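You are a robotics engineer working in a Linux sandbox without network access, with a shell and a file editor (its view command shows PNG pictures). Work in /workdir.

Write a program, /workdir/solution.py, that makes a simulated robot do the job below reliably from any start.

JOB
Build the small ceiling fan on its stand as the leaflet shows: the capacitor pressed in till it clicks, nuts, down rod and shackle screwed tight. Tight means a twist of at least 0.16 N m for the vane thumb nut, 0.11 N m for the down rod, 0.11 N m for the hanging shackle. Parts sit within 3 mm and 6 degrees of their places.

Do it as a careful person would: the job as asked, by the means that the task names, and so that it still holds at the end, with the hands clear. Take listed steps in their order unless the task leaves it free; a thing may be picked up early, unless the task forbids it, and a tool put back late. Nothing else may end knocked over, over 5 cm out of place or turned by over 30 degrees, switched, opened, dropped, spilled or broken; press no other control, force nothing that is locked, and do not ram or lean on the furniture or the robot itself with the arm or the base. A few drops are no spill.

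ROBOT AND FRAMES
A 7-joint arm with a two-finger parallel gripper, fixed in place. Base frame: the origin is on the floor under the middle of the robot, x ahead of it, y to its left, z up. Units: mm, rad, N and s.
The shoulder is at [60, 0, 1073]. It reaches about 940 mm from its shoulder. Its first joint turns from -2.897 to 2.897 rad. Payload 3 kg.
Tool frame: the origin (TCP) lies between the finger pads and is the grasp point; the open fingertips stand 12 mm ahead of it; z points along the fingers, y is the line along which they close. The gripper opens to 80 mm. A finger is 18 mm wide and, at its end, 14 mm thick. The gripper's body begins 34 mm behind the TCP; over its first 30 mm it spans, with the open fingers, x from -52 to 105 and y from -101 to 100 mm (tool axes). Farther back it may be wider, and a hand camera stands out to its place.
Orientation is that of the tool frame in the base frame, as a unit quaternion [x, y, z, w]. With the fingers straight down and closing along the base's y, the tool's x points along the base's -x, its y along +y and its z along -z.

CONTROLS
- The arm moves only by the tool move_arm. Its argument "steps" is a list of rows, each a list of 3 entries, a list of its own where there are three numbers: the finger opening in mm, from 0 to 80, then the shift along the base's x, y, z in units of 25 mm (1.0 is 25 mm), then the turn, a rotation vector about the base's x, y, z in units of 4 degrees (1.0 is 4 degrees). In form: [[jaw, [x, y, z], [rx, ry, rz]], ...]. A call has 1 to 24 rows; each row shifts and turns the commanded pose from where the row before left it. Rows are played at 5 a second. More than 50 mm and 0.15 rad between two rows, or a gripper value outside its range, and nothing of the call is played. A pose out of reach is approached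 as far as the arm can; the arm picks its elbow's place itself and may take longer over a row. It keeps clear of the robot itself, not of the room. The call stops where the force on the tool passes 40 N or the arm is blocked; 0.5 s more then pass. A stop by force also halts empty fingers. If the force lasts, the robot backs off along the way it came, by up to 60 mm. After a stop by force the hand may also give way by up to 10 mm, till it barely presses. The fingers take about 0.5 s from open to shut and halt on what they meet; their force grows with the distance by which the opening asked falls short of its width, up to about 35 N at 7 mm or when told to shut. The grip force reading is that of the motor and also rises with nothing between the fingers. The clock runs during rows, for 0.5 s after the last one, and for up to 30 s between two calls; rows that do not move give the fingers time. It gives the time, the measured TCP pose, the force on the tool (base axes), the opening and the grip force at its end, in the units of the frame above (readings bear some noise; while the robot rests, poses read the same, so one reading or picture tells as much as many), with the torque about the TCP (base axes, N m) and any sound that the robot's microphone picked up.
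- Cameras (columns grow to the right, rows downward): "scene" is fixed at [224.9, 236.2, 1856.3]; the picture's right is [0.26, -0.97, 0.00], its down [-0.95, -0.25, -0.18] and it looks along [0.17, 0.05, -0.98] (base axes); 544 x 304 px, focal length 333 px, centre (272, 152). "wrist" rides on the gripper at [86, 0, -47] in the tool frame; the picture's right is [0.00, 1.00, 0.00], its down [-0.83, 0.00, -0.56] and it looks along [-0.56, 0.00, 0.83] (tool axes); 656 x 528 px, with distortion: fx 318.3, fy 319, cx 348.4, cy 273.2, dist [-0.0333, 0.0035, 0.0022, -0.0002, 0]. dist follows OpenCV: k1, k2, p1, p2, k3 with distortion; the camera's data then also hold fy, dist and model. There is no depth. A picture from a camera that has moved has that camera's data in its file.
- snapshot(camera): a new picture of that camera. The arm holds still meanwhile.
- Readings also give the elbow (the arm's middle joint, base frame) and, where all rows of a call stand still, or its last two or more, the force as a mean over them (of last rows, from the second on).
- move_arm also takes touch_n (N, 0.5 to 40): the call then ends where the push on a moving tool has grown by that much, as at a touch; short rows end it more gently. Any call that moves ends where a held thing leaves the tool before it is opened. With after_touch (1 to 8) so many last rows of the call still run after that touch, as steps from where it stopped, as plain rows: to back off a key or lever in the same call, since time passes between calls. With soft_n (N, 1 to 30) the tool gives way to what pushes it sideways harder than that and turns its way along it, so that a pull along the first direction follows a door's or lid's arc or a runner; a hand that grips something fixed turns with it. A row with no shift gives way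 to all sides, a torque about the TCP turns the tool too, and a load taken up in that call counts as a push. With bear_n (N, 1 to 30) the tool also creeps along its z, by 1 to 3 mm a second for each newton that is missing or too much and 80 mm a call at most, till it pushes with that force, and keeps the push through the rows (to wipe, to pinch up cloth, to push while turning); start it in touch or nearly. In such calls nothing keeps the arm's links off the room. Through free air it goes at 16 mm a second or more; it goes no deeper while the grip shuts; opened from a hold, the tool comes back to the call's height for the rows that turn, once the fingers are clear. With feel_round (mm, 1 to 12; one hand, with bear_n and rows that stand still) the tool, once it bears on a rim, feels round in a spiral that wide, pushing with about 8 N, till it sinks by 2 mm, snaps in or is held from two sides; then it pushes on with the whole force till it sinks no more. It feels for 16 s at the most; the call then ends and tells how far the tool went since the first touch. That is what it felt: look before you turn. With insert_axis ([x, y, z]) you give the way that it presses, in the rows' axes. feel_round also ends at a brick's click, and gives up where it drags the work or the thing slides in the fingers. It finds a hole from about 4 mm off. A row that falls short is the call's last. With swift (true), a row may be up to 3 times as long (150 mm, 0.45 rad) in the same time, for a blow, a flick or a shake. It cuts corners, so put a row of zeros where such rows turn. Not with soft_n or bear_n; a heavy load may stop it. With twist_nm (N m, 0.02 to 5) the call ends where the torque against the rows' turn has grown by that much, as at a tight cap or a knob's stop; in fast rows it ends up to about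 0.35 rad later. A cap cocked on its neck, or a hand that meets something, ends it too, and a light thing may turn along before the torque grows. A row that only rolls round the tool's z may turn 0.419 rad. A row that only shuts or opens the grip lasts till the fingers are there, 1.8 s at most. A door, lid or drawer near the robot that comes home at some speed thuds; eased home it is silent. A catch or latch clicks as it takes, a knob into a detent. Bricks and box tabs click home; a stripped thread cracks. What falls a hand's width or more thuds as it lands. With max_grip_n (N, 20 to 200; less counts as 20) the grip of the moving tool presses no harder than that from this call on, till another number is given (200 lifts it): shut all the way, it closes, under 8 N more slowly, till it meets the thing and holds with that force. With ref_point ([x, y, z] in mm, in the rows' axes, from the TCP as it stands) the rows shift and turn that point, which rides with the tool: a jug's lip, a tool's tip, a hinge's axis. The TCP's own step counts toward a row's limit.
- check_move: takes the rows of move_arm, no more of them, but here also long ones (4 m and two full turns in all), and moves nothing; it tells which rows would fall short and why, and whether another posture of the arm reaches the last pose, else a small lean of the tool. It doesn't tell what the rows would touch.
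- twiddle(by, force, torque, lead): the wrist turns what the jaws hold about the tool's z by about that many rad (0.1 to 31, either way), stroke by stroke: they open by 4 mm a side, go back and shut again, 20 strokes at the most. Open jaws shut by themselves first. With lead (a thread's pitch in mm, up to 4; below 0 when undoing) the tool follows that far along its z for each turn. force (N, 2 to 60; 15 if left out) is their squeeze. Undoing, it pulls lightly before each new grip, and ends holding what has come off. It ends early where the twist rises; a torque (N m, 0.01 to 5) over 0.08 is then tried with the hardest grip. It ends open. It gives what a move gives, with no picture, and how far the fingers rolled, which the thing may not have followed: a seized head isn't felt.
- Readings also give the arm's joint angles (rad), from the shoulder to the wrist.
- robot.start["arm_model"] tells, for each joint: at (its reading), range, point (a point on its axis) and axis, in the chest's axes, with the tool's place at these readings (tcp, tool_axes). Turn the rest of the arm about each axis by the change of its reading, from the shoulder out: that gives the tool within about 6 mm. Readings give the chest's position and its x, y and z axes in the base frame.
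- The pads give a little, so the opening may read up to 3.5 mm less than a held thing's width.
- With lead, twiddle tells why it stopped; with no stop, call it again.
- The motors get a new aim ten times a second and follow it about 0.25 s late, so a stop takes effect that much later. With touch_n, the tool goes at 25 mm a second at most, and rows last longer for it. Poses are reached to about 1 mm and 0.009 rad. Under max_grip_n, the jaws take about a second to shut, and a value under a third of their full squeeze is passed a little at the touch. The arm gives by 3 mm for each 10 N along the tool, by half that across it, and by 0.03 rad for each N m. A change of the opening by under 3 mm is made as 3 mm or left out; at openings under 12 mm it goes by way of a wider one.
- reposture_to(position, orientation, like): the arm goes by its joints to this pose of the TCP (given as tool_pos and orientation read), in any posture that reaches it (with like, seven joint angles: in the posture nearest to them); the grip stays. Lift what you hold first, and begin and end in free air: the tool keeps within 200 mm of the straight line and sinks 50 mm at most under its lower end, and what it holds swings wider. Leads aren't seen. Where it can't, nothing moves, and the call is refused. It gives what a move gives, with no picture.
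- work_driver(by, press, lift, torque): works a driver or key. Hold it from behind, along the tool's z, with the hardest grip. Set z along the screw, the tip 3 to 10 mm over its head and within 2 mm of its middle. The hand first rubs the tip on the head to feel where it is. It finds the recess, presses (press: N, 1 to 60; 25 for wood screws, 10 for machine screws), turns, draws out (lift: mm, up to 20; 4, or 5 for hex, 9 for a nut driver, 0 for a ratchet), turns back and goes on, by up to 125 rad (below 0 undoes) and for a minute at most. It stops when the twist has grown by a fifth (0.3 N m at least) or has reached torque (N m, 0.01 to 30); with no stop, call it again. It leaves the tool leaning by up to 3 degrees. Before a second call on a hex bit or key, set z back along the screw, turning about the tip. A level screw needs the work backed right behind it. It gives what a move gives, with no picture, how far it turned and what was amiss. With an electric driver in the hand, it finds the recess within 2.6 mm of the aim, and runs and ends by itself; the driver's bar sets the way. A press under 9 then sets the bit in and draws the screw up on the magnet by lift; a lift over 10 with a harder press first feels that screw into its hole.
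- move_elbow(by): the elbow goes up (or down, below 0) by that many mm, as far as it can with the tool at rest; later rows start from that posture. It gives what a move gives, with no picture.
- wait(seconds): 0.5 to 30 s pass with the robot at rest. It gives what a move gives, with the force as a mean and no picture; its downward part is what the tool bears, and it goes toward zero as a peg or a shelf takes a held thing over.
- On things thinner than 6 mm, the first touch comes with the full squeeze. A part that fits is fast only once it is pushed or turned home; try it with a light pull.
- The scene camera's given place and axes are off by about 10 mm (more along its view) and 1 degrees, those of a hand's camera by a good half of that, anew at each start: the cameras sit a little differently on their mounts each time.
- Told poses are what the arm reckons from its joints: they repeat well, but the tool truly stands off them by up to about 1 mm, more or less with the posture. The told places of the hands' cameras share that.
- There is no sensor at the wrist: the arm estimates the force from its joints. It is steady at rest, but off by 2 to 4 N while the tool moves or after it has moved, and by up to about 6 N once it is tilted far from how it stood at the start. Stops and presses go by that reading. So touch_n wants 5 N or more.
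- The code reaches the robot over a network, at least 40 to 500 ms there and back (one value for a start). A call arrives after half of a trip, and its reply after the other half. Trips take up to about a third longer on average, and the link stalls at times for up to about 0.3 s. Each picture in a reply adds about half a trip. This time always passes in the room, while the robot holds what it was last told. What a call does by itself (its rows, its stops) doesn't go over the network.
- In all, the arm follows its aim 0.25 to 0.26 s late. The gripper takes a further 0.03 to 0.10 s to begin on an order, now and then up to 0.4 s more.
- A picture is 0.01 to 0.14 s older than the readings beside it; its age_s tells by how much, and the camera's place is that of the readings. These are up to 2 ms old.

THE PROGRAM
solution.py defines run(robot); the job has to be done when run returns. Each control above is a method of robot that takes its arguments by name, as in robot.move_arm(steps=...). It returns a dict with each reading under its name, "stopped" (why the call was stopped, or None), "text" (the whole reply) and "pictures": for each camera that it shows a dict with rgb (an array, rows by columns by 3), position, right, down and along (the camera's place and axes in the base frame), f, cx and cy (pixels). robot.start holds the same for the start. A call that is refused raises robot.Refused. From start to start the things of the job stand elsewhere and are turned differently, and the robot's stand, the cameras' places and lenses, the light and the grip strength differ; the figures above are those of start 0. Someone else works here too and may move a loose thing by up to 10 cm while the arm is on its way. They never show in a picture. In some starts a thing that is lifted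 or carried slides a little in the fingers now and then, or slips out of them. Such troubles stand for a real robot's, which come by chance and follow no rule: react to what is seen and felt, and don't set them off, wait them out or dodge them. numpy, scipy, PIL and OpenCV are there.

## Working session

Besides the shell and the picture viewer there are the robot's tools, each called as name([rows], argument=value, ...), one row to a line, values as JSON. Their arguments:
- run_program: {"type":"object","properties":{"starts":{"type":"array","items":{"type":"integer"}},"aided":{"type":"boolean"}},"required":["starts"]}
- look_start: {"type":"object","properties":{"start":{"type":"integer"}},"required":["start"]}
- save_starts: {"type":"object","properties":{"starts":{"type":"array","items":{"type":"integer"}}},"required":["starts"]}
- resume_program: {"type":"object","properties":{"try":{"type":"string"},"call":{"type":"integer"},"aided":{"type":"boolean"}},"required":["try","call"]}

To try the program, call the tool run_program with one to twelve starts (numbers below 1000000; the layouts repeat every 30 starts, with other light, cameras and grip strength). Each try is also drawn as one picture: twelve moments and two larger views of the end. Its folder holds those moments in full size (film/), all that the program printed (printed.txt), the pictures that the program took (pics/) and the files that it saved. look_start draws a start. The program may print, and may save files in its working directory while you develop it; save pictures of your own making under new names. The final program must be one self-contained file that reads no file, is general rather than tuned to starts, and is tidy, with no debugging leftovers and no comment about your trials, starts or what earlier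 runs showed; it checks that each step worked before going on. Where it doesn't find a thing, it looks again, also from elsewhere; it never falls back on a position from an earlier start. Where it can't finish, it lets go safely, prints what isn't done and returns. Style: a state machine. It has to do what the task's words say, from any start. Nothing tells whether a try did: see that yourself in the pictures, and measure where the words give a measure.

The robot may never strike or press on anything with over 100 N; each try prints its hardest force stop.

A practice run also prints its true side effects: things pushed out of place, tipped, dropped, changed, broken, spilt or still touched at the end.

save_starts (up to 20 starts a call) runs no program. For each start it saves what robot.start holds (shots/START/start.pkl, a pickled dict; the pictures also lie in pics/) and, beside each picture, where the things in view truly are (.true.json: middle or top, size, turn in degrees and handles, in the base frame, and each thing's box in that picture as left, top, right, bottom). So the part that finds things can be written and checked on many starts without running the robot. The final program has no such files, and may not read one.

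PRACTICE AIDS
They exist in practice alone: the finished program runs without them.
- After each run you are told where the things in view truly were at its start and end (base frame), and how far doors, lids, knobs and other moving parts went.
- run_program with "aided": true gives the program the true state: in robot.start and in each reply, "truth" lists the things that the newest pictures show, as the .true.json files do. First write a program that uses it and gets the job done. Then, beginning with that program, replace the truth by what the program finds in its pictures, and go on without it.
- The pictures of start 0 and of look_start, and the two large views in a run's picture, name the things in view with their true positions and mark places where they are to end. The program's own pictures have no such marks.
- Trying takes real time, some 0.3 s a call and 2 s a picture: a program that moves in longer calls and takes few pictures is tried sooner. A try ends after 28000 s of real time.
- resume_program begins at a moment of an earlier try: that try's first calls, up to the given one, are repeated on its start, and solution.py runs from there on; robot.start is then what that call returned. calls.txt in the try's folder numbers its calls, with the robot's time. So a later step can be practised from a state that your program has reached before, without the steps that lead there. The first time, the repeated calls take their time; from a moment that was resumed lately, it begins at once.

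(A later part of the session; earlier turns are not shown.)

View /workdir/view/a.png

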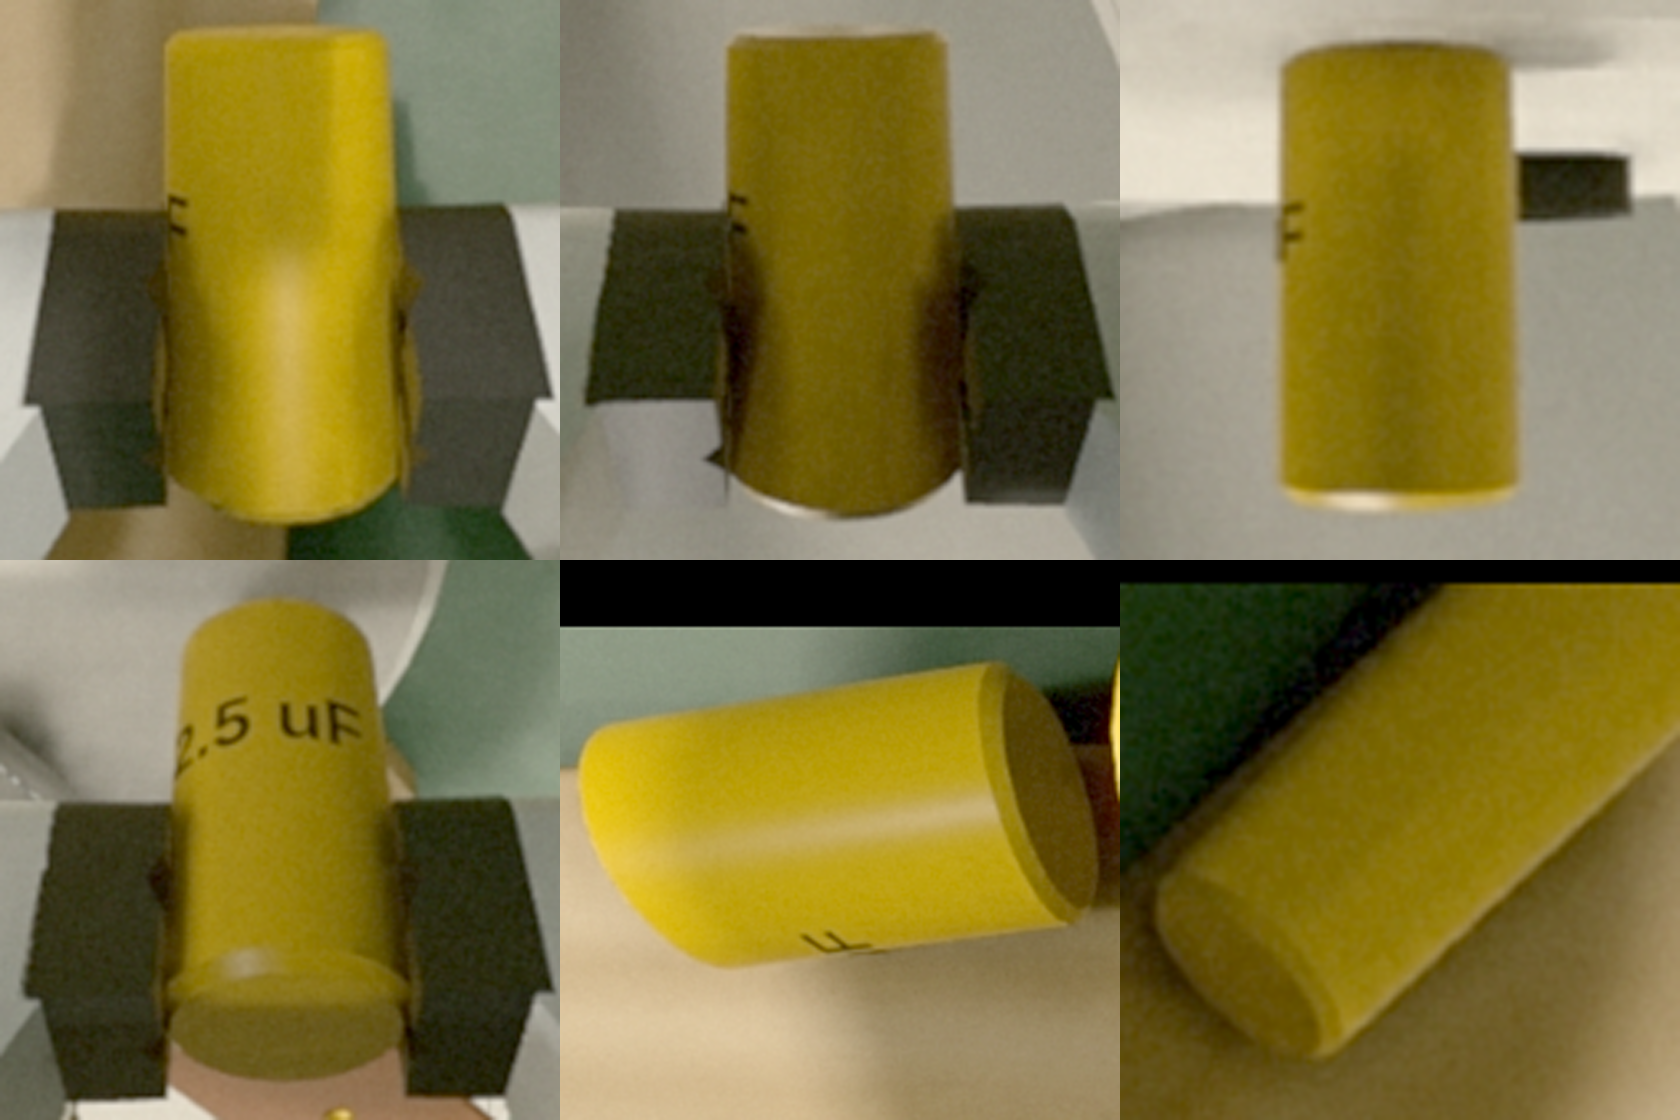

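```bash
cd /workdir; ls; ls dev; cat explib.py; cat dev/geo.py
```

```text
dev
explib.py
mont.py
pics
runs
shots
solution.py
start0
survey.py
survey.txt
view
geo.py
h1.py
m1.py
m2.py
m3.py
mx.pkl
p1.py
p2.py
reach.py
v1.py
v2.py
import numpy as np, pickle, cv2, json
from scipy.spatial.transform import Rotation as Rot
CAM_P=np.array([86.,0,-47]); CAM_R=np.array([[0,1.,0],[-0.8271,0,-0.5621],[-0.5621,0,0.8271]]).T
def unit(v): v=np.asarray(v,float); return v/np.linalg.norm(v)
def down(yaw):
    a=np.radians(yaw); x=np.array([-np.cos(a),-np.sin(a),0]); z=np.array([0,0,-1.]); return np.c_[x,np.cross(z,x),z]
class Arm:
    def __init__(s,robot):
        s.r=robot; s.upd(robot.start); s.jaw=80; s.n=0
    def upd(s,o):
        s.o=o; s.p=np.array(o['tool_pos'],float); s.R=Rot.from_quat(o['orientation']).as_matrix(); return o
    def rows(s,p,R,jaw,step=45,ang=0.14):
        d=np.asarray(p,float)-s.p; w=Rot.from_matrix(R@s.R.T).as_rotvec()
        n=int(max(1,np.ceil(np.linalg.norm(d)/step),np.ceil(np.linalg.norm(w)/ang)))
        return [[float(jaw),(d/n/25).tolist(),(np.degrees(w)/n/4).tolist()] for _ in range(n)]
    def go(s,p,R=None,jaw=None,step=45,ang=0.14,**k):
        if R is None: R=s.R
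        if jaw is not None: s.jaw=jaw
        rows=s.rows(p,R,s.jaw,step,ang)
        for i in range(0,len(rows),24):
            o=s.upd(s.r.move_arm(steps=rows[i:i+24],**k))
            if o['stopped']: print('STOPPED',o['stopped']); break
        return o
    def look(s,target,direction,dist,up=(0,0,1)):
        a=unit(direction); r=unit(np.cross(a,up)); d=np.cross(a,r)
        R=np.c_[r,d,a]@CAM_R.T
        p=np.asarray(target,float)-a*dist-R@CAM_P
        return p,R
    def snap(s,name,cam='wrist'):
        o=s.r.snapshot(camera=cam); 
        pickle.dump({k:v for k,v in o.items()},open(name+'.pkl','wb'))
        cv2.imwrite(name+'.png',o['pictures'][cam]['rgb'][:,:,::-1]); return o
np.set_printoptions(precision=2,suppress=True,linewidth=200)
def rv(w): return Rot.from_rotvec(w).as_matrix()
def lean(yaw,deg):
    R=down(yaw); return rv(R[:,1]*np.radians(deg))@R
def brief(o):
    return ' | '.join(l for l in o['text'].split('\n') if not l.startswith(('chest','elbow','joints allow','joint angles')))
def tr(o,name): return [(t['centre'],t['yaw'],t['tilt']) for t in o['truth'] if name in t['name']]
class Arm2(Arm):
    def travel(s,p,R,z=930):
        z=max(z,p[2],s.p[2])
        if z>s.p[2]+1: s.go([*s.p[:2],z])
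        s.go([*p[:2],z],R); return s.go(p,R)
    def grip(s,j,**k):
        s.jaw=j; return s.upd(s.r.move_arm(steps=[[j,[0,0,0],[0,0,0]]]*2,**k))
    def rel(s,d,**k): return s.go(s.p+np.array(d,float),s.R,**k)
    def still(s,n=2,**k): return s.upd(s.r.move_arm(steps=[[s.jaw,[0,0,0],[0,0,0]]]*n,**k))
Z=np.array([0,0,1.])
def hd(d): return np.array([np.cos(np.radians(d)),np.sin(np.radians(d)),0])
def fr(x,z): x=unit(x); z=unit(z); return np.c_[x,np.cross(z,x),z]
"""offline measuring tools"""
import numpy as np, cv2, pickle
from scipy.spatial.transform import Rotation as Rot
from scipy.optimize import least_squares
np.set_printoptions(precision=2,suppress=True,linewidth=200)
CAM_P=np.array([86.,0,-47]); CAM_R=np.array([[0,1.,0],[-0.8271,0,-0.5621],[-0.5621,0,0.8271]]).T
CAM_R=Rot.from_matrix(CAM_R).as_matrix()
def unit(v): v=np.asarray(v,float); return v/np.linalg.norm(v,axis=-1,keepdims=True)
def rv(w): return Rot.from_rotvec(w).as_matrix()
def T(p=(0,0,0),R=None):
    M=np.eye(4); M[:3,3]=p
    if R is not None: M[:3,:3]=R
    return M
def Rz(d): return rv([0,0,np.radians(d)])
def Rx(d): return rv([np.radians(d),0,0])
def Ry(d): return rv([0,np.radians(d),0])
def ap(M,P): return P@M[:3,:3].T+M[:3,3]
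inv=np.linalg.inv
def polysdf(poly,Q):
    a=np.asarray(poly,float); b=np.roll(a,-1,0); e=b-a
    w=Q[...,None,:]-a; t=np.clip((w*e).sum(-1)/(e*e).sum(-1).clip(1e-9),0,1)
    d=np.sqrt((((w-t[...,None]*e))**2).sum(-1).min(-1))
    y=Q[...,None,1]; c=((a[:,1]>y)!=(b[:,1]>y))&(w[...,0]<e[:,0]*w[...,1]/np.where(e[:,1]==0,1e-9,e[:,1]))
    return np.where(c.sum(-1)%2==1,-d,d)
class Lathe:
    def __init__(s,prof,M=None,n=36):
        s.prof=np.array(prof,float); s.M=np.eye(4) if M is None else M; s.n=n
        s.poly=s.prof.copy(); s.poly[s.poly[:,0]==0,0]=-50
        z=s.prof[:,1]; s.c=np.array([0,0,(z.min()+z.max())/2]); s.rad=np.hypot(s.prof[:,0].max(),np.ptp(z)/2)
    def sdf(s,P): return polysdf(s.poly,np.stack([np.hypot(P[...,0],P[...,1]),P[...,2]],-1))
    def edges(s,c):
        P=[];D=[]; ph=np.arange(s.n)*2*np.pi/s.n+.03; pc=np.arctan2(c[1],c[0]); rho=np.hypot(c[0],c[1])
        for (r,z),(r2,z2) in zip(s.prof,np.roll(s.prof,-1,0)):
            if r>0: P.append(np.c_[r*np.cos(ph),r*np.sin(ph),np.full(s.n,z)]); D.append(np.c_[-np.sin(ph),np.cos(ph),0*ph])
            nr,nz=z2-z,r-r2
            if nr>1e-6 and r>0 and r2>0:
                k=(r-nz*(c[2]-z)/nr)/rho; t=(np.arange(8)+.5)/8
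                for sg in(1,-1):
                    f=pc+sg*np.arccos(np.clip(k,-1,1)); rr=r+(r2-r)*t
                    Q=np.c_[rr*np.cos(f),rr*np.sin(f),z+(z2-z)*t]
                    P.append(Q); D.append(np.tile(unit([(r2-r)*np.cos(f),(r2-r)*np.sin(f),z2-z]),(8,1))*(abs(k)<1))
        return np.vstack(P),np.vstack(D)
class Prism:
    def __init__(s,poly,z0,z1,M=None,n=8,vert=True):
        s.poly=np.array(poly,float); s.z=(z0,z1); s.M=np.eye(4) if M is None else M; s.n=n; s.vert=vert
        s.c=np.r_[(s.poly.min(0)+s.poly.max(0))/2,(z0+z1)/2]; s.rad=np.linalg.norm(np.r_[np.ptp(s.poly,axis=0),z1-z0])/2
    def sdf(s,P): return np.maximum(polysdf(s.poly,P[...,:2]),np.maximum(s.z[0]-P[...,2],P[...,2]-s.z[1]))
    def edges(s,c):
        P=[];D=[]; t=((np.arange(s.n)+.5)/s.n)[:,None]
        for a,b in zip(s.poly,np.roll(s.poly,-1,0)):
            L=[(np.r_[a,z],np.r_[b,z]) for z in s.z]+([(np.r_[a,s.z[0]],np.r_[a,s.z[1]])] if s.vert else [])
            for p,q in L: P.append(p+(q-p)*t); D.append(np.tile(unit(q-p),(s.n,1)))
        return np.vstack(P),np.vstack(D)
def box(x0,x1,y0,y1,z0,z1,M=None,n=8): return Prism([(x0,y0),(x1,y0),(x1,y1),(x0,y1)],z0,z1,M,n)
def cyl(r,z0,z1,M=None,n=24): return Lathe([(0,z0),(r,z0),(r,z1),(0,z1)],M,n)
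def edges(prims,M,c):
    P=[];D=[]
    for q in prims:
        A=M@q.M; p,d=q.edges(ap(inv(A),c)); P.append(ap(A,p)); D.append(d@A[:3,:3].T)
    return np.vstack(P),np.vstack(D)
def visible(P,c,objs):
    ok=np.ones(len(P),bool); d=unit(c-P); L=np.linalg.norm(c-P,axis=1)
    for prims,M in objs:
        for q in prims:
            A=inv(M@q.M); p=ap(A,P); e=d@A[:3,:3].T
            b=((q.c-p)*e).sum(1); h=q.rad**2-((q.c-p)**2).sum(1)+b*b
            i=np.flatnonzero(ok&(h>0)); h=np.sqrt(h[i]); t0=np.maximum(b[i]-h,.3); t1=np.minimum(b[i]+h,L[i]); k=t1>t0; i=i[k]
            t=t0[k,None]+(t1-t0)[k,None]*np.linspace(0,1,40)**1.5
            if len(i): ok[i[(q.sdf(p[i,None]+t[...,None]*e[i,None])<-.12).any(1)]]=False
    return ok
class View:
    def __init__(s,pic,jaw=80,name=''):
        if isinstance(pic,str): name=pic.split('/')[-1][:-4]; o=pickle.load(open(pic,'rb')); s.truth=o.get('truth'); pic=o['pictures']['wrist']
        s.name=name; s.rgb=pic['rgb']; s.pic=pic; s.jaw=jaw
        s.told=T(pic['position'],Rot.from_matrix(np.c_[pic['right'],pic['down'],pic['along']]).as_matrix())
        s.tool=s.told@inv(T(CAM_P,CAM_R))
        s.img=cv2.GaussianBlur(np.sqrt(s.rgb.astype('f4')+8),(0,0),.6)
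    def cam(s,he): return s.told@T(he[:3],rv(np.radians(he[3:6])))
    def proj(s,P,he):
        Q=ap(inv(s.cam(he)),P); p=s.pic; x=Q[:,0]/Q[:,2].clip(1); y=Q[:,1]/Q[:,2].clip(1); k1,k2,p1,p2,_=p['dist']; r=(x*x+y*y).clip(0,4); g=1+k1*r+k2*r*r
        e=np.r_[he[6:],0,0,0,0]
        return np.c_[p['cx']+e[1]+p['f']*(1+e[0]/100)*(x*g+2*p1*x*y+p2*(r+2*x*x)),p['cy']+e[2]+p['fy']*(1+e[0]/100)*(y*g+p1*(r+2*y*y)+2*p2*x*y)]
    def ray(s,uv,he):
        p=s.pic; K=np.array([[p['f'],0,p['cx']],[0,p['fy'],p['cy']],[0,0,1]]); x=cv2.undistortPoints(np.array(uv,float).reshape(-1,1,2),K,np.array(p['dist']))[:,0]
        C=s.cam(he); return C[:3,3],unit(np.c_[x,np.ones(len(x))]@C[:3,:3].T)
    def hit(s,uv,z,he):
        c,d=s.ray(uv,he); return c+d*((z-c[2])/d[:,2])[:,None]
    def find(s,uv,n,L):
        t=np.arange(-L-1,L+1.01,.5); tg=n[:,::-1]*[1,-1]
        G=sum(cv2.remap(s.img,(uv[:,None]+t[:,None]*n[:,None]+k*tg[:,None]).astype('f4'),None,cv2.INTER_LINEAR) for k in(-1,0,1))/3
        g=np.linalg.norm(G[:,2:]-G[:,:-2],axis=2); t=t[1:-1]
        pk=(g[:,1:-1]>g[:,2:])&(g[:,1:-1]>=g[:,:-2])
        sc=pk*np.minimum(g[:,1:-1],1.0)*np.exp(-.5*(t[1:-1]/(L*.6))**2); j=sc.argmax(1)+1; i=np.arange(len(j))
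        a,b,c=g[i,j-1],g[i,j],g[i,j+1]; off=t[j]+.25*(a-c)/np.minimum(a-2*b+c,-1e-6)
        return uv+off[:,None]*n,np.where(sc.max(1)>0,np.clip((b-.15)/.5,0,1),0)
def fingers(jaw):
    return [box(-11,11,s*(jaw/2-2) if s>0 else -(jaw/2+17),(jaw/2+17) if s>0 else -(jaw/2-2),-14,15) for s in(1,-1)]+[box(-14,14,(jaw/2) if s>0 else -(jaw/2+30),(jaw/2+30) if s>0 else -jaw/2,-40,-5) for s in(1,-1)]
def fit(views,build,x,free,Ls=(8,5,3,2,2),mask=True,prior=None,verbose=True):
    """build(x,view)-> he, [(prims,M)...] ; x dict"""
    x=dict(x)
    for L in Ls:
        obs=[]
        for v in views:
            he,objs=build(x,v); c=v.cam(he)[:3,3]
            P,D=map(np.vstack,zip(*[edges(p,M,c) for p,M in objs]))
            ok=visible(P,c,objs+([(fingers(v.jaw),v.tool)] if mask else []))&(np.linalg.norm(D,axis=1)>.5)
            uv=v.proj(P,he); t=v.proj(P+D*.1,he)-uv; ok&=(uv>5).all(1)&(uv<[650,522]).all(1)&(np.linalg.norm(t,axis=1)>1e-3)
            i=np.flatnonzero(ok)
            if len(i)<3: continue
            n=unit(t[i])[:,::-1]*[1,-1]; q,w=v.find(uv[i],n,L); obs.append((v,i,n,q,w))
        def res(y):
            xx=dict(x); xx.update(zip(free,y)); R=[]
            for v,i,n,q,w in obs:
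                he,objs=build(xx,v); c=v.cam(he)[:3,3]
                P=np.vstack([edges(p,M,c)[0] for p,M in objs])[i]
                R.append(((v.proj(P,he)-q)*n).sum(1)*w)
            if prior: R.append(prior(xx))
            return np.concatenate(R)
        y=np.array([x[k] for k in free],float)
        r0=res(y); J=np.stack([(res(y+np.eye(len(y))[k]*.01)-r0)/.01 for k in range(len(y))],1); d=0*y
        for it in range(12):
            r=r0+J@d; w=1/(1+(r/(L*.2))**2); H=J.T@(J*w[:,None])+np.eye(len(y))*1e-2; d=-np.linalg.solve(H,J.T@(w*r0))
        x.update(zip(free,y+d))
    sd=np.sqrt(np.diag(inv(H)))*.5
    if verbose: print('medres %.2f n %d'%(np.median(abs(r[r!=0])),len(r)),' '.join(f'{k}={x[k]:.2f}({s:.2f})' for k,s in zip(free,sd)))
    return x
def draw(v,he,objs,S=2,crop=True,size=None,mask=True):
    c=v.cam(he)[:3,3]; P,D=map(np.vstack,zip(*[edges(p,M,c) for p,M in objs]))
    ok=visible(P,c,objs+([(fingers(v.jaw),v.tool)] if mask else []))&(np.linalg.norm(D,axis=1)>.5); uv=v.proj(P[ok],he)
    im=(255*(v.rgb[:,:,::-1]/255.)**.7).astype('u1'); o=np.zeros(2)
    if crop and len(uv):
        u=uv.clip(0,[655,527]); m=((u.min(0)+u.max(0))/2).astype(int); h=int(np.ptp(u,axis=0).max()/2*1.1+8)
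        im=cv2.copyMakeBorder(im,h,h,h,h,0)[m[1]:m[1]+2*h,m[0]:m[0]+2*h]; o=m-h; S=size/(2*h)
    im=cv2.resize(im,(size,size) if crop else None,fx=S,fy=S,interpolation=cv2.INTER_CUBIC)
    for p in (uv-o+.5)*S-.5:
        if abs(p).max()<5000: cv2.circle(im,tuple((p*16).astype(int).tolist()),16,(255,0,255),-1,cv2.LINE_AA,4)
    cv2.putText(im,v.name,(4,16),0,.5,(0,255,255),1); return im
def sheet(ims,cols,f='/workdir/view/a.png'):
    ims=list(ims)
    while len(ims)%cols: ims.append(np.zeros_like(ims[0]))
    cv2.imwrite(f,np.vstack([np.hstack(ims[i:i+cols]) for i in range(0,len(ims),cols)]))
def tri(obs,he):
    A=np.zeros((3,3));b=np.zeros(3)
    for v,uv in obs:
        c,d=v.ray(uv,he); Pm=np.eye(3)-np.outer(d[0],d[0]); A+=Pm; b+=Pm@c
    return np.linalg.solve(A,b)
```

```bash
cd /workdir; cat survey.txt | head -120; cat solution.py | tail -80
```

```text
== 0 [417.9, -104.9, 1101.2] [0.1, 0.1, 1073.0] [ 224.9  236.2 1856.3] 333.4 318.3
   capacitor [486, 80, 758] [20, 20, 36] yaw 50.0 tilt 90 [746.0, 770.0] 
   ceiling canopy [583, -10, 772] [78, 78, 48] yaw 120.0 tilt 0 [748.0, 796.0] 
   down rod [724, 130, 832] [18, 18, 169] yaw -45.0 tilt 0 [748.0, 917.0] 
   fan motor [448, 420, 785] [332, 287, 90] yaw -45.0 tilt 0 [740.0, 830.0] 
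   fan vane [110, 645, 766] [214, 56, 12] yaw 45.0 tilt 0 [760.0, 772.0] 
   fan vane [170, 585, 766] [214, 56, 12] yaw 45.0 tilt 0 [760.0, 772.0] 
   fan vane [230, 524, 766] [214, 56, 12] yaw 45.0 tilt 0 [760.0, 772.0] 
   hanging shackle [756, 95, 759] [30, 26, 50] yaw -23.0 tilt 96 [740.0, 779.0] 
   motor canopy [688, 211, 782] [87, 87, 68] yaw -137.0 tilt 0 [748.0, 816.0] 
   rod sleeve [453, 109, 763] [28, 28, 30] yaw -55.0 tilt 0 [748.0, 778.0] 
   vane thumb nut [508, 176, 755] [25, 25, 14] yaw -45.0 tilt 0 [748.0, 762.0] 
   vane thumb nut [622, 105, 755] [25, 25, 14] yaw 60.0 tilt 0 [748.0, 762.0] 
   vane thumb nut [631, 289, 751] [25, 25, 14] yaw -168.0 tilt 51 [734.0, 768.0] 
== 1 [135.6, 521.9, 1032.0] [-0.1, -0.1, 1072.9] [ 250.3  163.6 1861.3] 340.5 318.3
   capacitor [412, 163, 750] [20, 20, 36] yaw 148.0 tilt 90 [739.0, 761.0] 
   ceiling canopy [547, 21, 772] [78, 78, 48] yaw -44.0 tilt 0 [748.0, 796.0] 
   down rod [724, 130, 832] [18, 18, 169] yaw -45.0 tilt 0 [748.0, 917.0] 
   fan motor [442, 416, 785] [332, 287, 90] yaw -43.0 tilt 0 [740.0, 830.0] 
   fan vane [81, 629, 766] [214, 56, 12] yaw 49.0 tilt 0 [760.0, 772.0] 
   fan vane [145, 573, 766] [214, 56, 12] yaw 49.0 tilt 0 [760.0, 772.0] 
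   fan vane [209, 517, 766] [214, 56, 12] yaw 49.0 tilt 0 [760.0, 772.0] 
   hanging shackle [660, 103, 761] [30, 26, 50] yaw -29.0 tilt 90 [748.0, 774.0] 
   motor canopy [668, 239, 782] [87, 87, 68] yaw -7.0 tilt 0 [748.0, 816.0] 
   parts board [143, 571, 750] [250, 250, 20] yaw -41.0 tilt 0 [740.0, 760.0] 
   rod sleeve [576, 120, 763] [28, 28, 30] yaw -96.0 tilt 0 [748.0, 778.0] 
   sewing kit [95, 781, 748] [60, 36, 16] yaw -40.0 tilt 0 [740.0, 756.0] 
   shower cap pack [10, 696, 749] [58, 40, 18] yaw -51.0 tilt 0 [740.0, 758.0] 
   vane thumb nut [497, 127, 755] [25, 25, 14] yaw 36.0 tilt 0 [748.0, 762.0] 
   vane thumb nut [530, 161, 755] [25, 25, 14] yaw 37.0 tilt 0 [748.0, 762.0] 
   vane thumb nut [571, 202, 755] [25, 25, 14] yaw -179.0 tilt 0 [748.0, 762.0] 
== 2 [477.2, -10.1, 1067.8] [-0.1, -0.1, 1073.0] [ 202.3  200.2 1817. ] 367.8 318.3
   capacitor [801, -2, 756] [20, 20, 36] yaw -47.0 tilt 113 [739.0, 772.0] 
   ceiling canopy [709, 11, 772] [78, 78, 48] yaw -140.0 tilt 0 [748.0, 796.0] 
   down rod [866, 130, 832] [18, 18, 169] yaw -45.0 tilt 0 [748.0, 917.0] 
   fan motor [568, 391, 785] [332, 287, 90] yaw 35.0 tilt 0 [740.0, 830.0] 
   fan vane [212, 628, 766] [214, 56, 12] yaw 47.0 tilt 0 [760.0, 772.0] 
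   fan vane [274, 569, 766] [214, 56, 12] yaw 47.0 tilt 0 [760.0, 772.0] 
   fan vane [335, 511, 766] [214, 56, 12] yaw 47.0 tilt 0 [760.0, 772.0] 
   hanging shackle [823, 81, 773] [30, 26, 50] yaw -45.0 tilt 0 [748.0, 798.0] 
   motor canopy [763, 148, 782] [87, 87, 68] yaw -156.0 tilt 0 [748.0, 816.0] 
   parts board [745, 130, 750] [250, 250, 20] yaw -45.0 tilt 0 [740.0, 760.0] 
   rod sleeve [612, 67, 759] [28, 28, 30] yaw 58.0 tilt 21 [739.0, 779.0] 
   vane thumb nut [673, 180, 755] [25, 25, 14] yaw -135.0 tilt 0 [748.0, 762.0] 
   vane thumb nut [750, 262, 755] [25, 25, 14] yaw -7.0 tilt 0 [748.0, 762.0] 
   vane thumb nut [812, 236, 755] [25, 25, 14] yaw 148.0 tilt 0 [748.0, 762.0] 
== 3 [477.0, 26.3, 1063.3] [-0.1, -0.1, 1073.2] [ 351.8   53.7 1855.4] 301.9 318.3
   capacitor [522, -407, 758] [20, 20, 36] yaw -130.0 tilt 90 [746.0, 770.0] 
   ceiling canopy [514, -561, 772] [78, 78, 48] yaw 94.0 tilt 0 [748.0, 796.0] 
   down rod [674, -520, 832] [18, 18, 169] yaw -88.0 tilt 0 [748.0, 917.0] 
   fan motor [631, -120, 785] [332, 287, 90] yaw -92.0 tilt 0 [740.0, 830.0] 
   fan vane [573, 282, 766] [214, 56, 12] yaw 3.0 tilt 0 [760.0, 772.0] 
   fan vane [578, 197, 766] [214, 56, 12] yaw 3.0 tilt 0 [760.0, 772.0] 
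   fan vane [582, 112, 766] [214, 56, 12] yaw 3.0 tilt 0 [760.0, 772.0] 
   hanging shackle [728, -572, 757] [30, 26, 50] yaw -83.0 tilt 78 [737.0, 777.0] 
   motor canopy [658, -423, 782] [87, 87, 68] yaw -88.0 tilt 0 [748.0, 816.0] 
   parts board [575, 197, 750] [250, 250, 20] yaw -87.0 tilt 0 [740.0, 760.0] 
   rod sleeve [621, -529, 763] [28, 28, 30] yaw 166.0 tilt 0 [748.0, 778.0] 
   vane thumb nut [464, -344, 755] [25, 25, 14] yaw 59.0 tilt 0 [748.0, 762.0] 
   vane thumb nut [549, -338, 755] [25, 25, 14] yaw -88.0 tilt 0 [748.0, 762.0] 
   vane thumb nut [624, -337, 755] [25, 25, 14] yaw 147.0 tilt 0 [748.0, 762.0] 
== 4 [311.6, 384.1, 1100.1] [-0.1, 0.0, 1073.1] [  20.5  276.3 2175.9] 416.2 318.3
   capacitor [680, 127, 758] [20, 20, 36] yaw -47.0 tilt 90 [748.0, 768.0] 
   ceiling canopy [714, -51, 767] [78, 78, 48] yaw -17.0 tilt 52 [715.0, 819.0] 
   down rod [795, 130, 832] [18, 18, 169] yaw -45.0 tilt 0 [748.0, 917.0] 
   fan motor [542, 442, 785] [332, 287, 90] yaw -43.0 tilt 0 [740.0, 830.0] 
   fan vane [155, 628, 766] [214, 56, 12] yaw 45.0 tilt 0 [760.0, 772.0] 
   fan vane [215, 568, 766] [214, 56, 12] yaw 45.0 tilt 0 [760.0, 772.0] 
   fan vane [276, 508, 766] [214, 56, 12] yaw 45.0 tilt 0 [760.0, 772.0] 
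   hanging shackle [601, 45, 761] [30, 26, 50] yaw -97.0 tilt 90 [748.0, 774.0] 
   motor canopy [717, 212, 782] [87, 87, 68] yaw -134.0 tilt 0 [748.0, 816.0] 
   parts board [213, 566, 750] [250, 250, 20] yaw -45.0 tilt 0 [740.0, 760.0] 
   rod sleeve [651, 164, 763] [28, 28, 30] yaw 124.0 tilt 0 [748.0, 778.0] 
   vane thumb nut [564, 103, 755] [25, 25, 14] yaw -66.0 tilt 0 [748.0, 762.0] 
   vane thumb nut [682, 283, 755] [25, 25, 14] yaw 67.0 tilt 0 [748.0, 762.0] 
   vane thumb nut [766, 74, 755] [25, 25, 14] yaw 63.0 tilt 0 [748.0, 762.0] 
== 5 [337.0, 413.7, 1059.4] [0.0, -0.2, 1073.1] [ 422.9  227.9 1881.7] 316.0 318.3
   capacitor [826, 101, 758] [20, 20, 36] yaw 39.0 tilt 90 [746.0, 770.0] 
   ceiling canopy [736, 58, 772] [78, 78, 48] yaw -87.0 tilt 0 [748.0, 796.0] 
   down rod [880, 169, 832] [18, 18, 169] yaw -54.0 tilt 0 [748.0, 917.0] 
   fan motor [583, 488, 785] [332, 287, 90] yaw -45.0 tilt 0 [740.0, 830.0] 
   fan vane [244, 711, 766] [214, 56, 12] yaw 44.0 tilt 0 [760.0, 772.0] 
   fan vane [303, 649, 766] [214, 56, 12] yaw 44.0 tilt 0 [760.0, 772.0] 
   fan vane [362, 588, 766] [214, 56, 12] yaw 44.0 tilt 0 [760.0, 772.0] 
   hanging shackle [810, 146, 761] [30, 26, 50] yaw -154.0 tilt 90 [748.0, 774.0] 
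   motor canopy [837, 308, 781] [87, 87, 68] yaw -1.0 tilt 10 [737.0, 826.0] 
   parts board [301, 647, 750] [250, 250, 20] yaw -46.0 tilt 0 [740.0, 760.0] 
   rod sleeve [729, 202, 763] [28, 28, 30] yaw -173.0 tilt 0 [748.0, 778.0] 
   vane thumb nut [679, 174, 755] [25, 25, 14] yaw -165.0 tilt 0 [748.0, 762.0] 
   vane thumb nut [697, 243, 755] [25, 25, 14] yaw 113.0 tilt 0 [748.0, 762.0] 
   vane thumb nut [722, 283, 755] [25, 25, 14] yaw -54.0 tilt 0 [748.0, 762.0] 
== 6 [529.7, -77.6, 1013.5] [-0.1, 0.1, 1072.9] [ 580.9   50.5 1793. ] 323.8 318.3
   capacitor [799, 77, 758] [20, 20, 36] yaw 105.0 tilt 90 [748.0, 768.0] 
   ceiling canopy [702, 89, 772] [78, 78, 48] yaw -130.0 tilt 0 [748.0, 796.0] 
   down rod [867, 182, 832] [18, 18, 169] yaw -48.0 tilt 0 [748.0, 917.0] 
   fan motor [554, 461, 785] [332, 287, 90] yaw -47.0 tilt 0 [740.0, 830.0] 
   fan vane [222, 701, 766] [214, 56, 12] yaw 48.0 tilt 0 [760.0, 772.0] 
   fan vane [286, 645, 766] [214, 56, 12] yaw 48.0 tilt 0 [760.0, 772.0] 
   fan vane [349, 588, 766] [214, 56, 12] yaw 48.0 tilt 0 [760.0, 772.0] 
   hanging shackle [786, 140, 761] [30, 26, 50] yaw -50.0 tilt 90 [748.0, 774.0] 
   motor canopy [792, 245, 782] [87, 87, 68] yaw -48.0 tilt 0 [748.0, 816.0] 
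   parts board [747, 187, 750] [250, 250, 20] yaw -48.0 tilt 0 [740.0, 760.0] 
   rod sleeve [682, 183, 763] [28, 28, 30] yaw 75.0 tilt 0 [748.0, 778.0] 
   vane thumb nut [609, 197, 755] [25, 25, 14] yaw -48.0 tilt 0 [748.0, 762.0] 
   vane thumb nut [731, 204, 755] [25, 25, 14] yaw 146.0 tilt 0 [748.0, 762.0] 
   vane thumb nut [807, 379, 747] [25, 25, 14] yaw 73.0 tilt 0 [740.0, 754.0] 
== 7 [495.8, -14.4, 1102.6] [-0.1, 0.1, 1073.0] [ 554.6   73.1 1809.9] 325.4 318.3
   capacitor [754, 76, 750] [20, 20, 36] yaw -42.0 tilt 90 [736.0, 764.0] 
   ceiling canopy [650, 71, 772] [78, 78, 48] yaw 138.0 tilt 0 [748.0, 796.0] 
   down rod [795, 201, 832] [18, 18, 169] yaw -45.0 tilt 0 [748.0, 917.0] 
   fan motor [507, 476, 785] [332, 287, 90] yaw -46.0 tilt 0 [740.0, 830.0] 
   fan vane [164, 703, 766] [214, 56, 12] yaw 43.0 tilt 0 [760.0, 772.0] 
   fan vane [222, 641, 766] [214, 56, 12] yaw 43.0 tilt 0 [760.0, 772.0] 
   fan vane [280, 579, 766] [214, 56, 12] yaw 43.0 tilt 0 [760.0, 772.0] 
   hanging shackle [789, 149, 761] [30, 26, 50] yaw 13.0 tilt 90 [748.0, 774.0] 
   motor canopy [718, 243, 782] [87, 87, 68] yaw -23.0 tilt 0 [748.0, 816.0] 
   rod sleeve [605, 200, 763] [28, 28, 30] yaw 119.0 tilt 0 [748.0, 778.0] 
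   vane thumb nut [490, 199, 749] [25, 25, 14] yaw -12.0 tilt 17 [737.0, 760.0] 
   vane thumb nut [614, 132, 755] [25, 25, 14] yaw -135.0 tilt 0 [748.0, 762.0] 
   vane thumb nut [678, 364, 755] [25, 25, 14] yaw 41.0 tilt 0 [748.0, 762.0] 
import numpy as np, pickle, cv2, json
from scipy.spatial.transform import Rotation as Rot
CAM_P=np.array([86.,0,-47]); CAM_R=np.array([[0,1.,0],[-0.8271,0,-0.5621],[-0.5621,0,0.8271]]).T
def unit(v): v=np.asarray(v,float); return v/np.linalg.norm(v)
def down(yaw):
    a=np.radians(yaw); x=np.array([-np.cos(a),-np.sin(a),0]); z=np.array([0,0,-1.]); return np.c_[x,np.cross(z,x),z]
class Arm:
    def __init__(s,robot):
        s.r=robot; s.upd(robot.start); s.jaw=80; s.n=0
    def upd(s,o):
        s.o=o; s.p=np.array(o['tool_pos'],float); s.R=Rot.from_quat(o['orientation']).as_matrix(); return o
    def rows(s,p,R,jaw,step=45,ang=0.14):
        d=np.asarray(p,float)-s.p; w=Rot.from_matrix(R@s.R.T).as_rotvec()
        n=int(max(1,np.ceil(np.linalg.norm(d)/step),np.ceil(np.linalg.norm(w)/ang)))
        return [[float(jaw),(d/n/25).tolist(),(np.degrees(w)/n/4).tolist()] for _ in range(n)]
    def go(s,p,R=None,jaw=None,step=45,ang=0.14,**k):
        if R is None: R=s.R
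        if jaw is not None: s.jaw=jaw
        rows=s.rows(p,R,s.jaw,step,ang)
        for i in range(0,len(rows),24):
            o=s.upd(s.r.move_arm(steps=rows[i:i+24],**k))
            if o['stopped']: print('STOPPED',o['stopped']); break
        return o
    def look(s,target,direction,dist,up=(0,0,1)):
        a=unit(direction); r=unit(np.cross(a,up)); d=np.cross(a,r)
        R=np.c_[r,d,a]@CAM_R.T
        p=np.asarray(target,float)-a*dist-R@CAM_P
        return p,R
    def snap(s,name,cam='wrist'):
        o=s.r.snapshot(camera=cam); 
        pickle.dump({k:v for k,v in o.items()},open(name+'.pkl','wb'))
        cv2.imwrite(name+'.png',o['pictures'][cam]['rgb'][:,:,::-1]); return o
np.set_printoptions(precision=2,suppress=True,linewidth=200)
def rv(w): return Rot.from_rotvec(w).as_matrix()
def lean(yaw,deg):
    R=down(yaw); return rv(R[:,1]*np.radians(deg))@R
def brief(o):
    return ' | '.join(l for l in o['text'].split('\n') if not l.startswith(('chest','elbow','joints allow','joint angles')))
def tr(o,name): return [(t['centre'],t['yaw'],t['tilt']) for t in o['truth'] if name in t['name']]
class Arm2(Arm):
    def travel(s,p,R,z=930):
        z=max(z,p[2],s.p[2])
        if z>s.p[2]+1: s.go([*s.p[:2],z])
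        s.go([*p[:2],z],R); return s.go(p,R)
    def grip(s,j,**k):
        s.jaw=j; return s.upd(s.r.move_arm(steps=[[j,[0,0,0],[0,0,0]]]*2,**k))
    def rel(s,d,**k): return s.go(s.p+np.array(d,float),s.R,**k)
    def still(s,n=2,**k): return s.upd(s.r.move_arm(steps=[[s.jaw,[0,0,0],[0,0,0]]]*n,**k))
Z=np.array([0,0,1.])
def hd(d): return np.array([np.cos(np.radians(d)),np.sin(np.radians(d)),0])
def fr(x,z): x=unit(x); z=unit(z); return np.c_[x,np.cross(z,x),z]
def pick(a,g,R,jaw,z=900,lift=40):
    a.jaw=jaw; a.travel(g-R[:,2]*30,R,z=z); a.go(g-R[:,2]*6,R); o=a.go(g,R); print('at',g,brief(o)); print(brief(a.grip(0))); a.rel([0,0,lift])
def run(robot):
    a=Arm2(robot); a.jaw=45
    O=np.array([473.7,445.7,812.])
    pick(a,np.array([453,108.5,775.]),down(50),42)
    a.travel(np.array([560,185,785.]),down(50),z=820); a.rel([0,0,-14],touch_n=5); a.grip(45); a.rel([0,0,60])
    ax=hd(139.6); th=np.radians(44); R=fr(-ax*np.cos(th)+Z*np.sin(th),-ax*np.sin(th)-Z*np.cos(th))
    g=np.array([485.6,80,748+17.])+ax*12
    pick(a,g,R,36,z=850); a.snap('c_lift')
    w=hd(165); R=fr(-Z*np.cos(th)+w*np.sin(th),-Z*np.sin(th)-w*np.cos(th))
    t=O+w*70+Z*30+w*7
    a.travel(t+Z*15,R,z=920); a.snap('c_above'); o=a.rel([0,0,-22],touch_n=5); print(t,brief(o)); a.grip(36); a.go(a.p-R[:,2]*40); o=a.snap('c_stood'); print(tr(o,'capac'))
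    c=np.array(tr(o,'capac')[0][0]); R=down(75)
    pick(a,c+Z*14,R,36,z=920,lift=20); a.snap('c_lift2')
    t=O+25*hd(45)+Z*32
    a.travel(t+Z*14,R,z=860); a.snap('c_above2'); o=a.rel([0,0,-18],touch_n=5); print(t,brief(o)); print(tr(a.snap('c_t'),'capac'))
    for k in range(6):
        o=a.upd(robot.move_arm(steps=[[0,[0,0,-1.5/25],[0,0,0]]]+[[0,[0,0,0],[0,0,0]]]*2)); print(brief(o), {k:v for k,v in o.items() if 'sound' in k})
    a.grip(36); a.rel([0,0,50]); print(tr(a.snap('c_done'),'capac'))
    # rod
    R=down(10); pick(a,np.array([724,130,899.]),R,40,z=980,lift=8); print(brief(a.still())); a.rel([0,0,40]); a.snap('r_lift')
    R=down(45); t=O+Z*151
    a.travel(t+Z*22,R,z=1020); a.snap('r_above'); o=a.rel([0,0,-24],touch_n=5); print(t,brief(o)); print(tr(a.snap('r_t'),'down rod'))
    a.grip(40); a.still(5); print('released',tr(a.snap('r_rel'),'down rod'))
    for k in range(4):
        o=a.upd(robot.twiddle(by=31,lead=1.5,torque=0.16)); print(brief(o)); o=a.snap(f'r_tw{k}'); print(tr(o,'down rod'),tr(o,'fan motor'))
        if 'rose' in o['text'] or 'rose' in a.o['text']: break
    a.jaw=45; a.rel([0,0,50]); a.snap('r_done')
```

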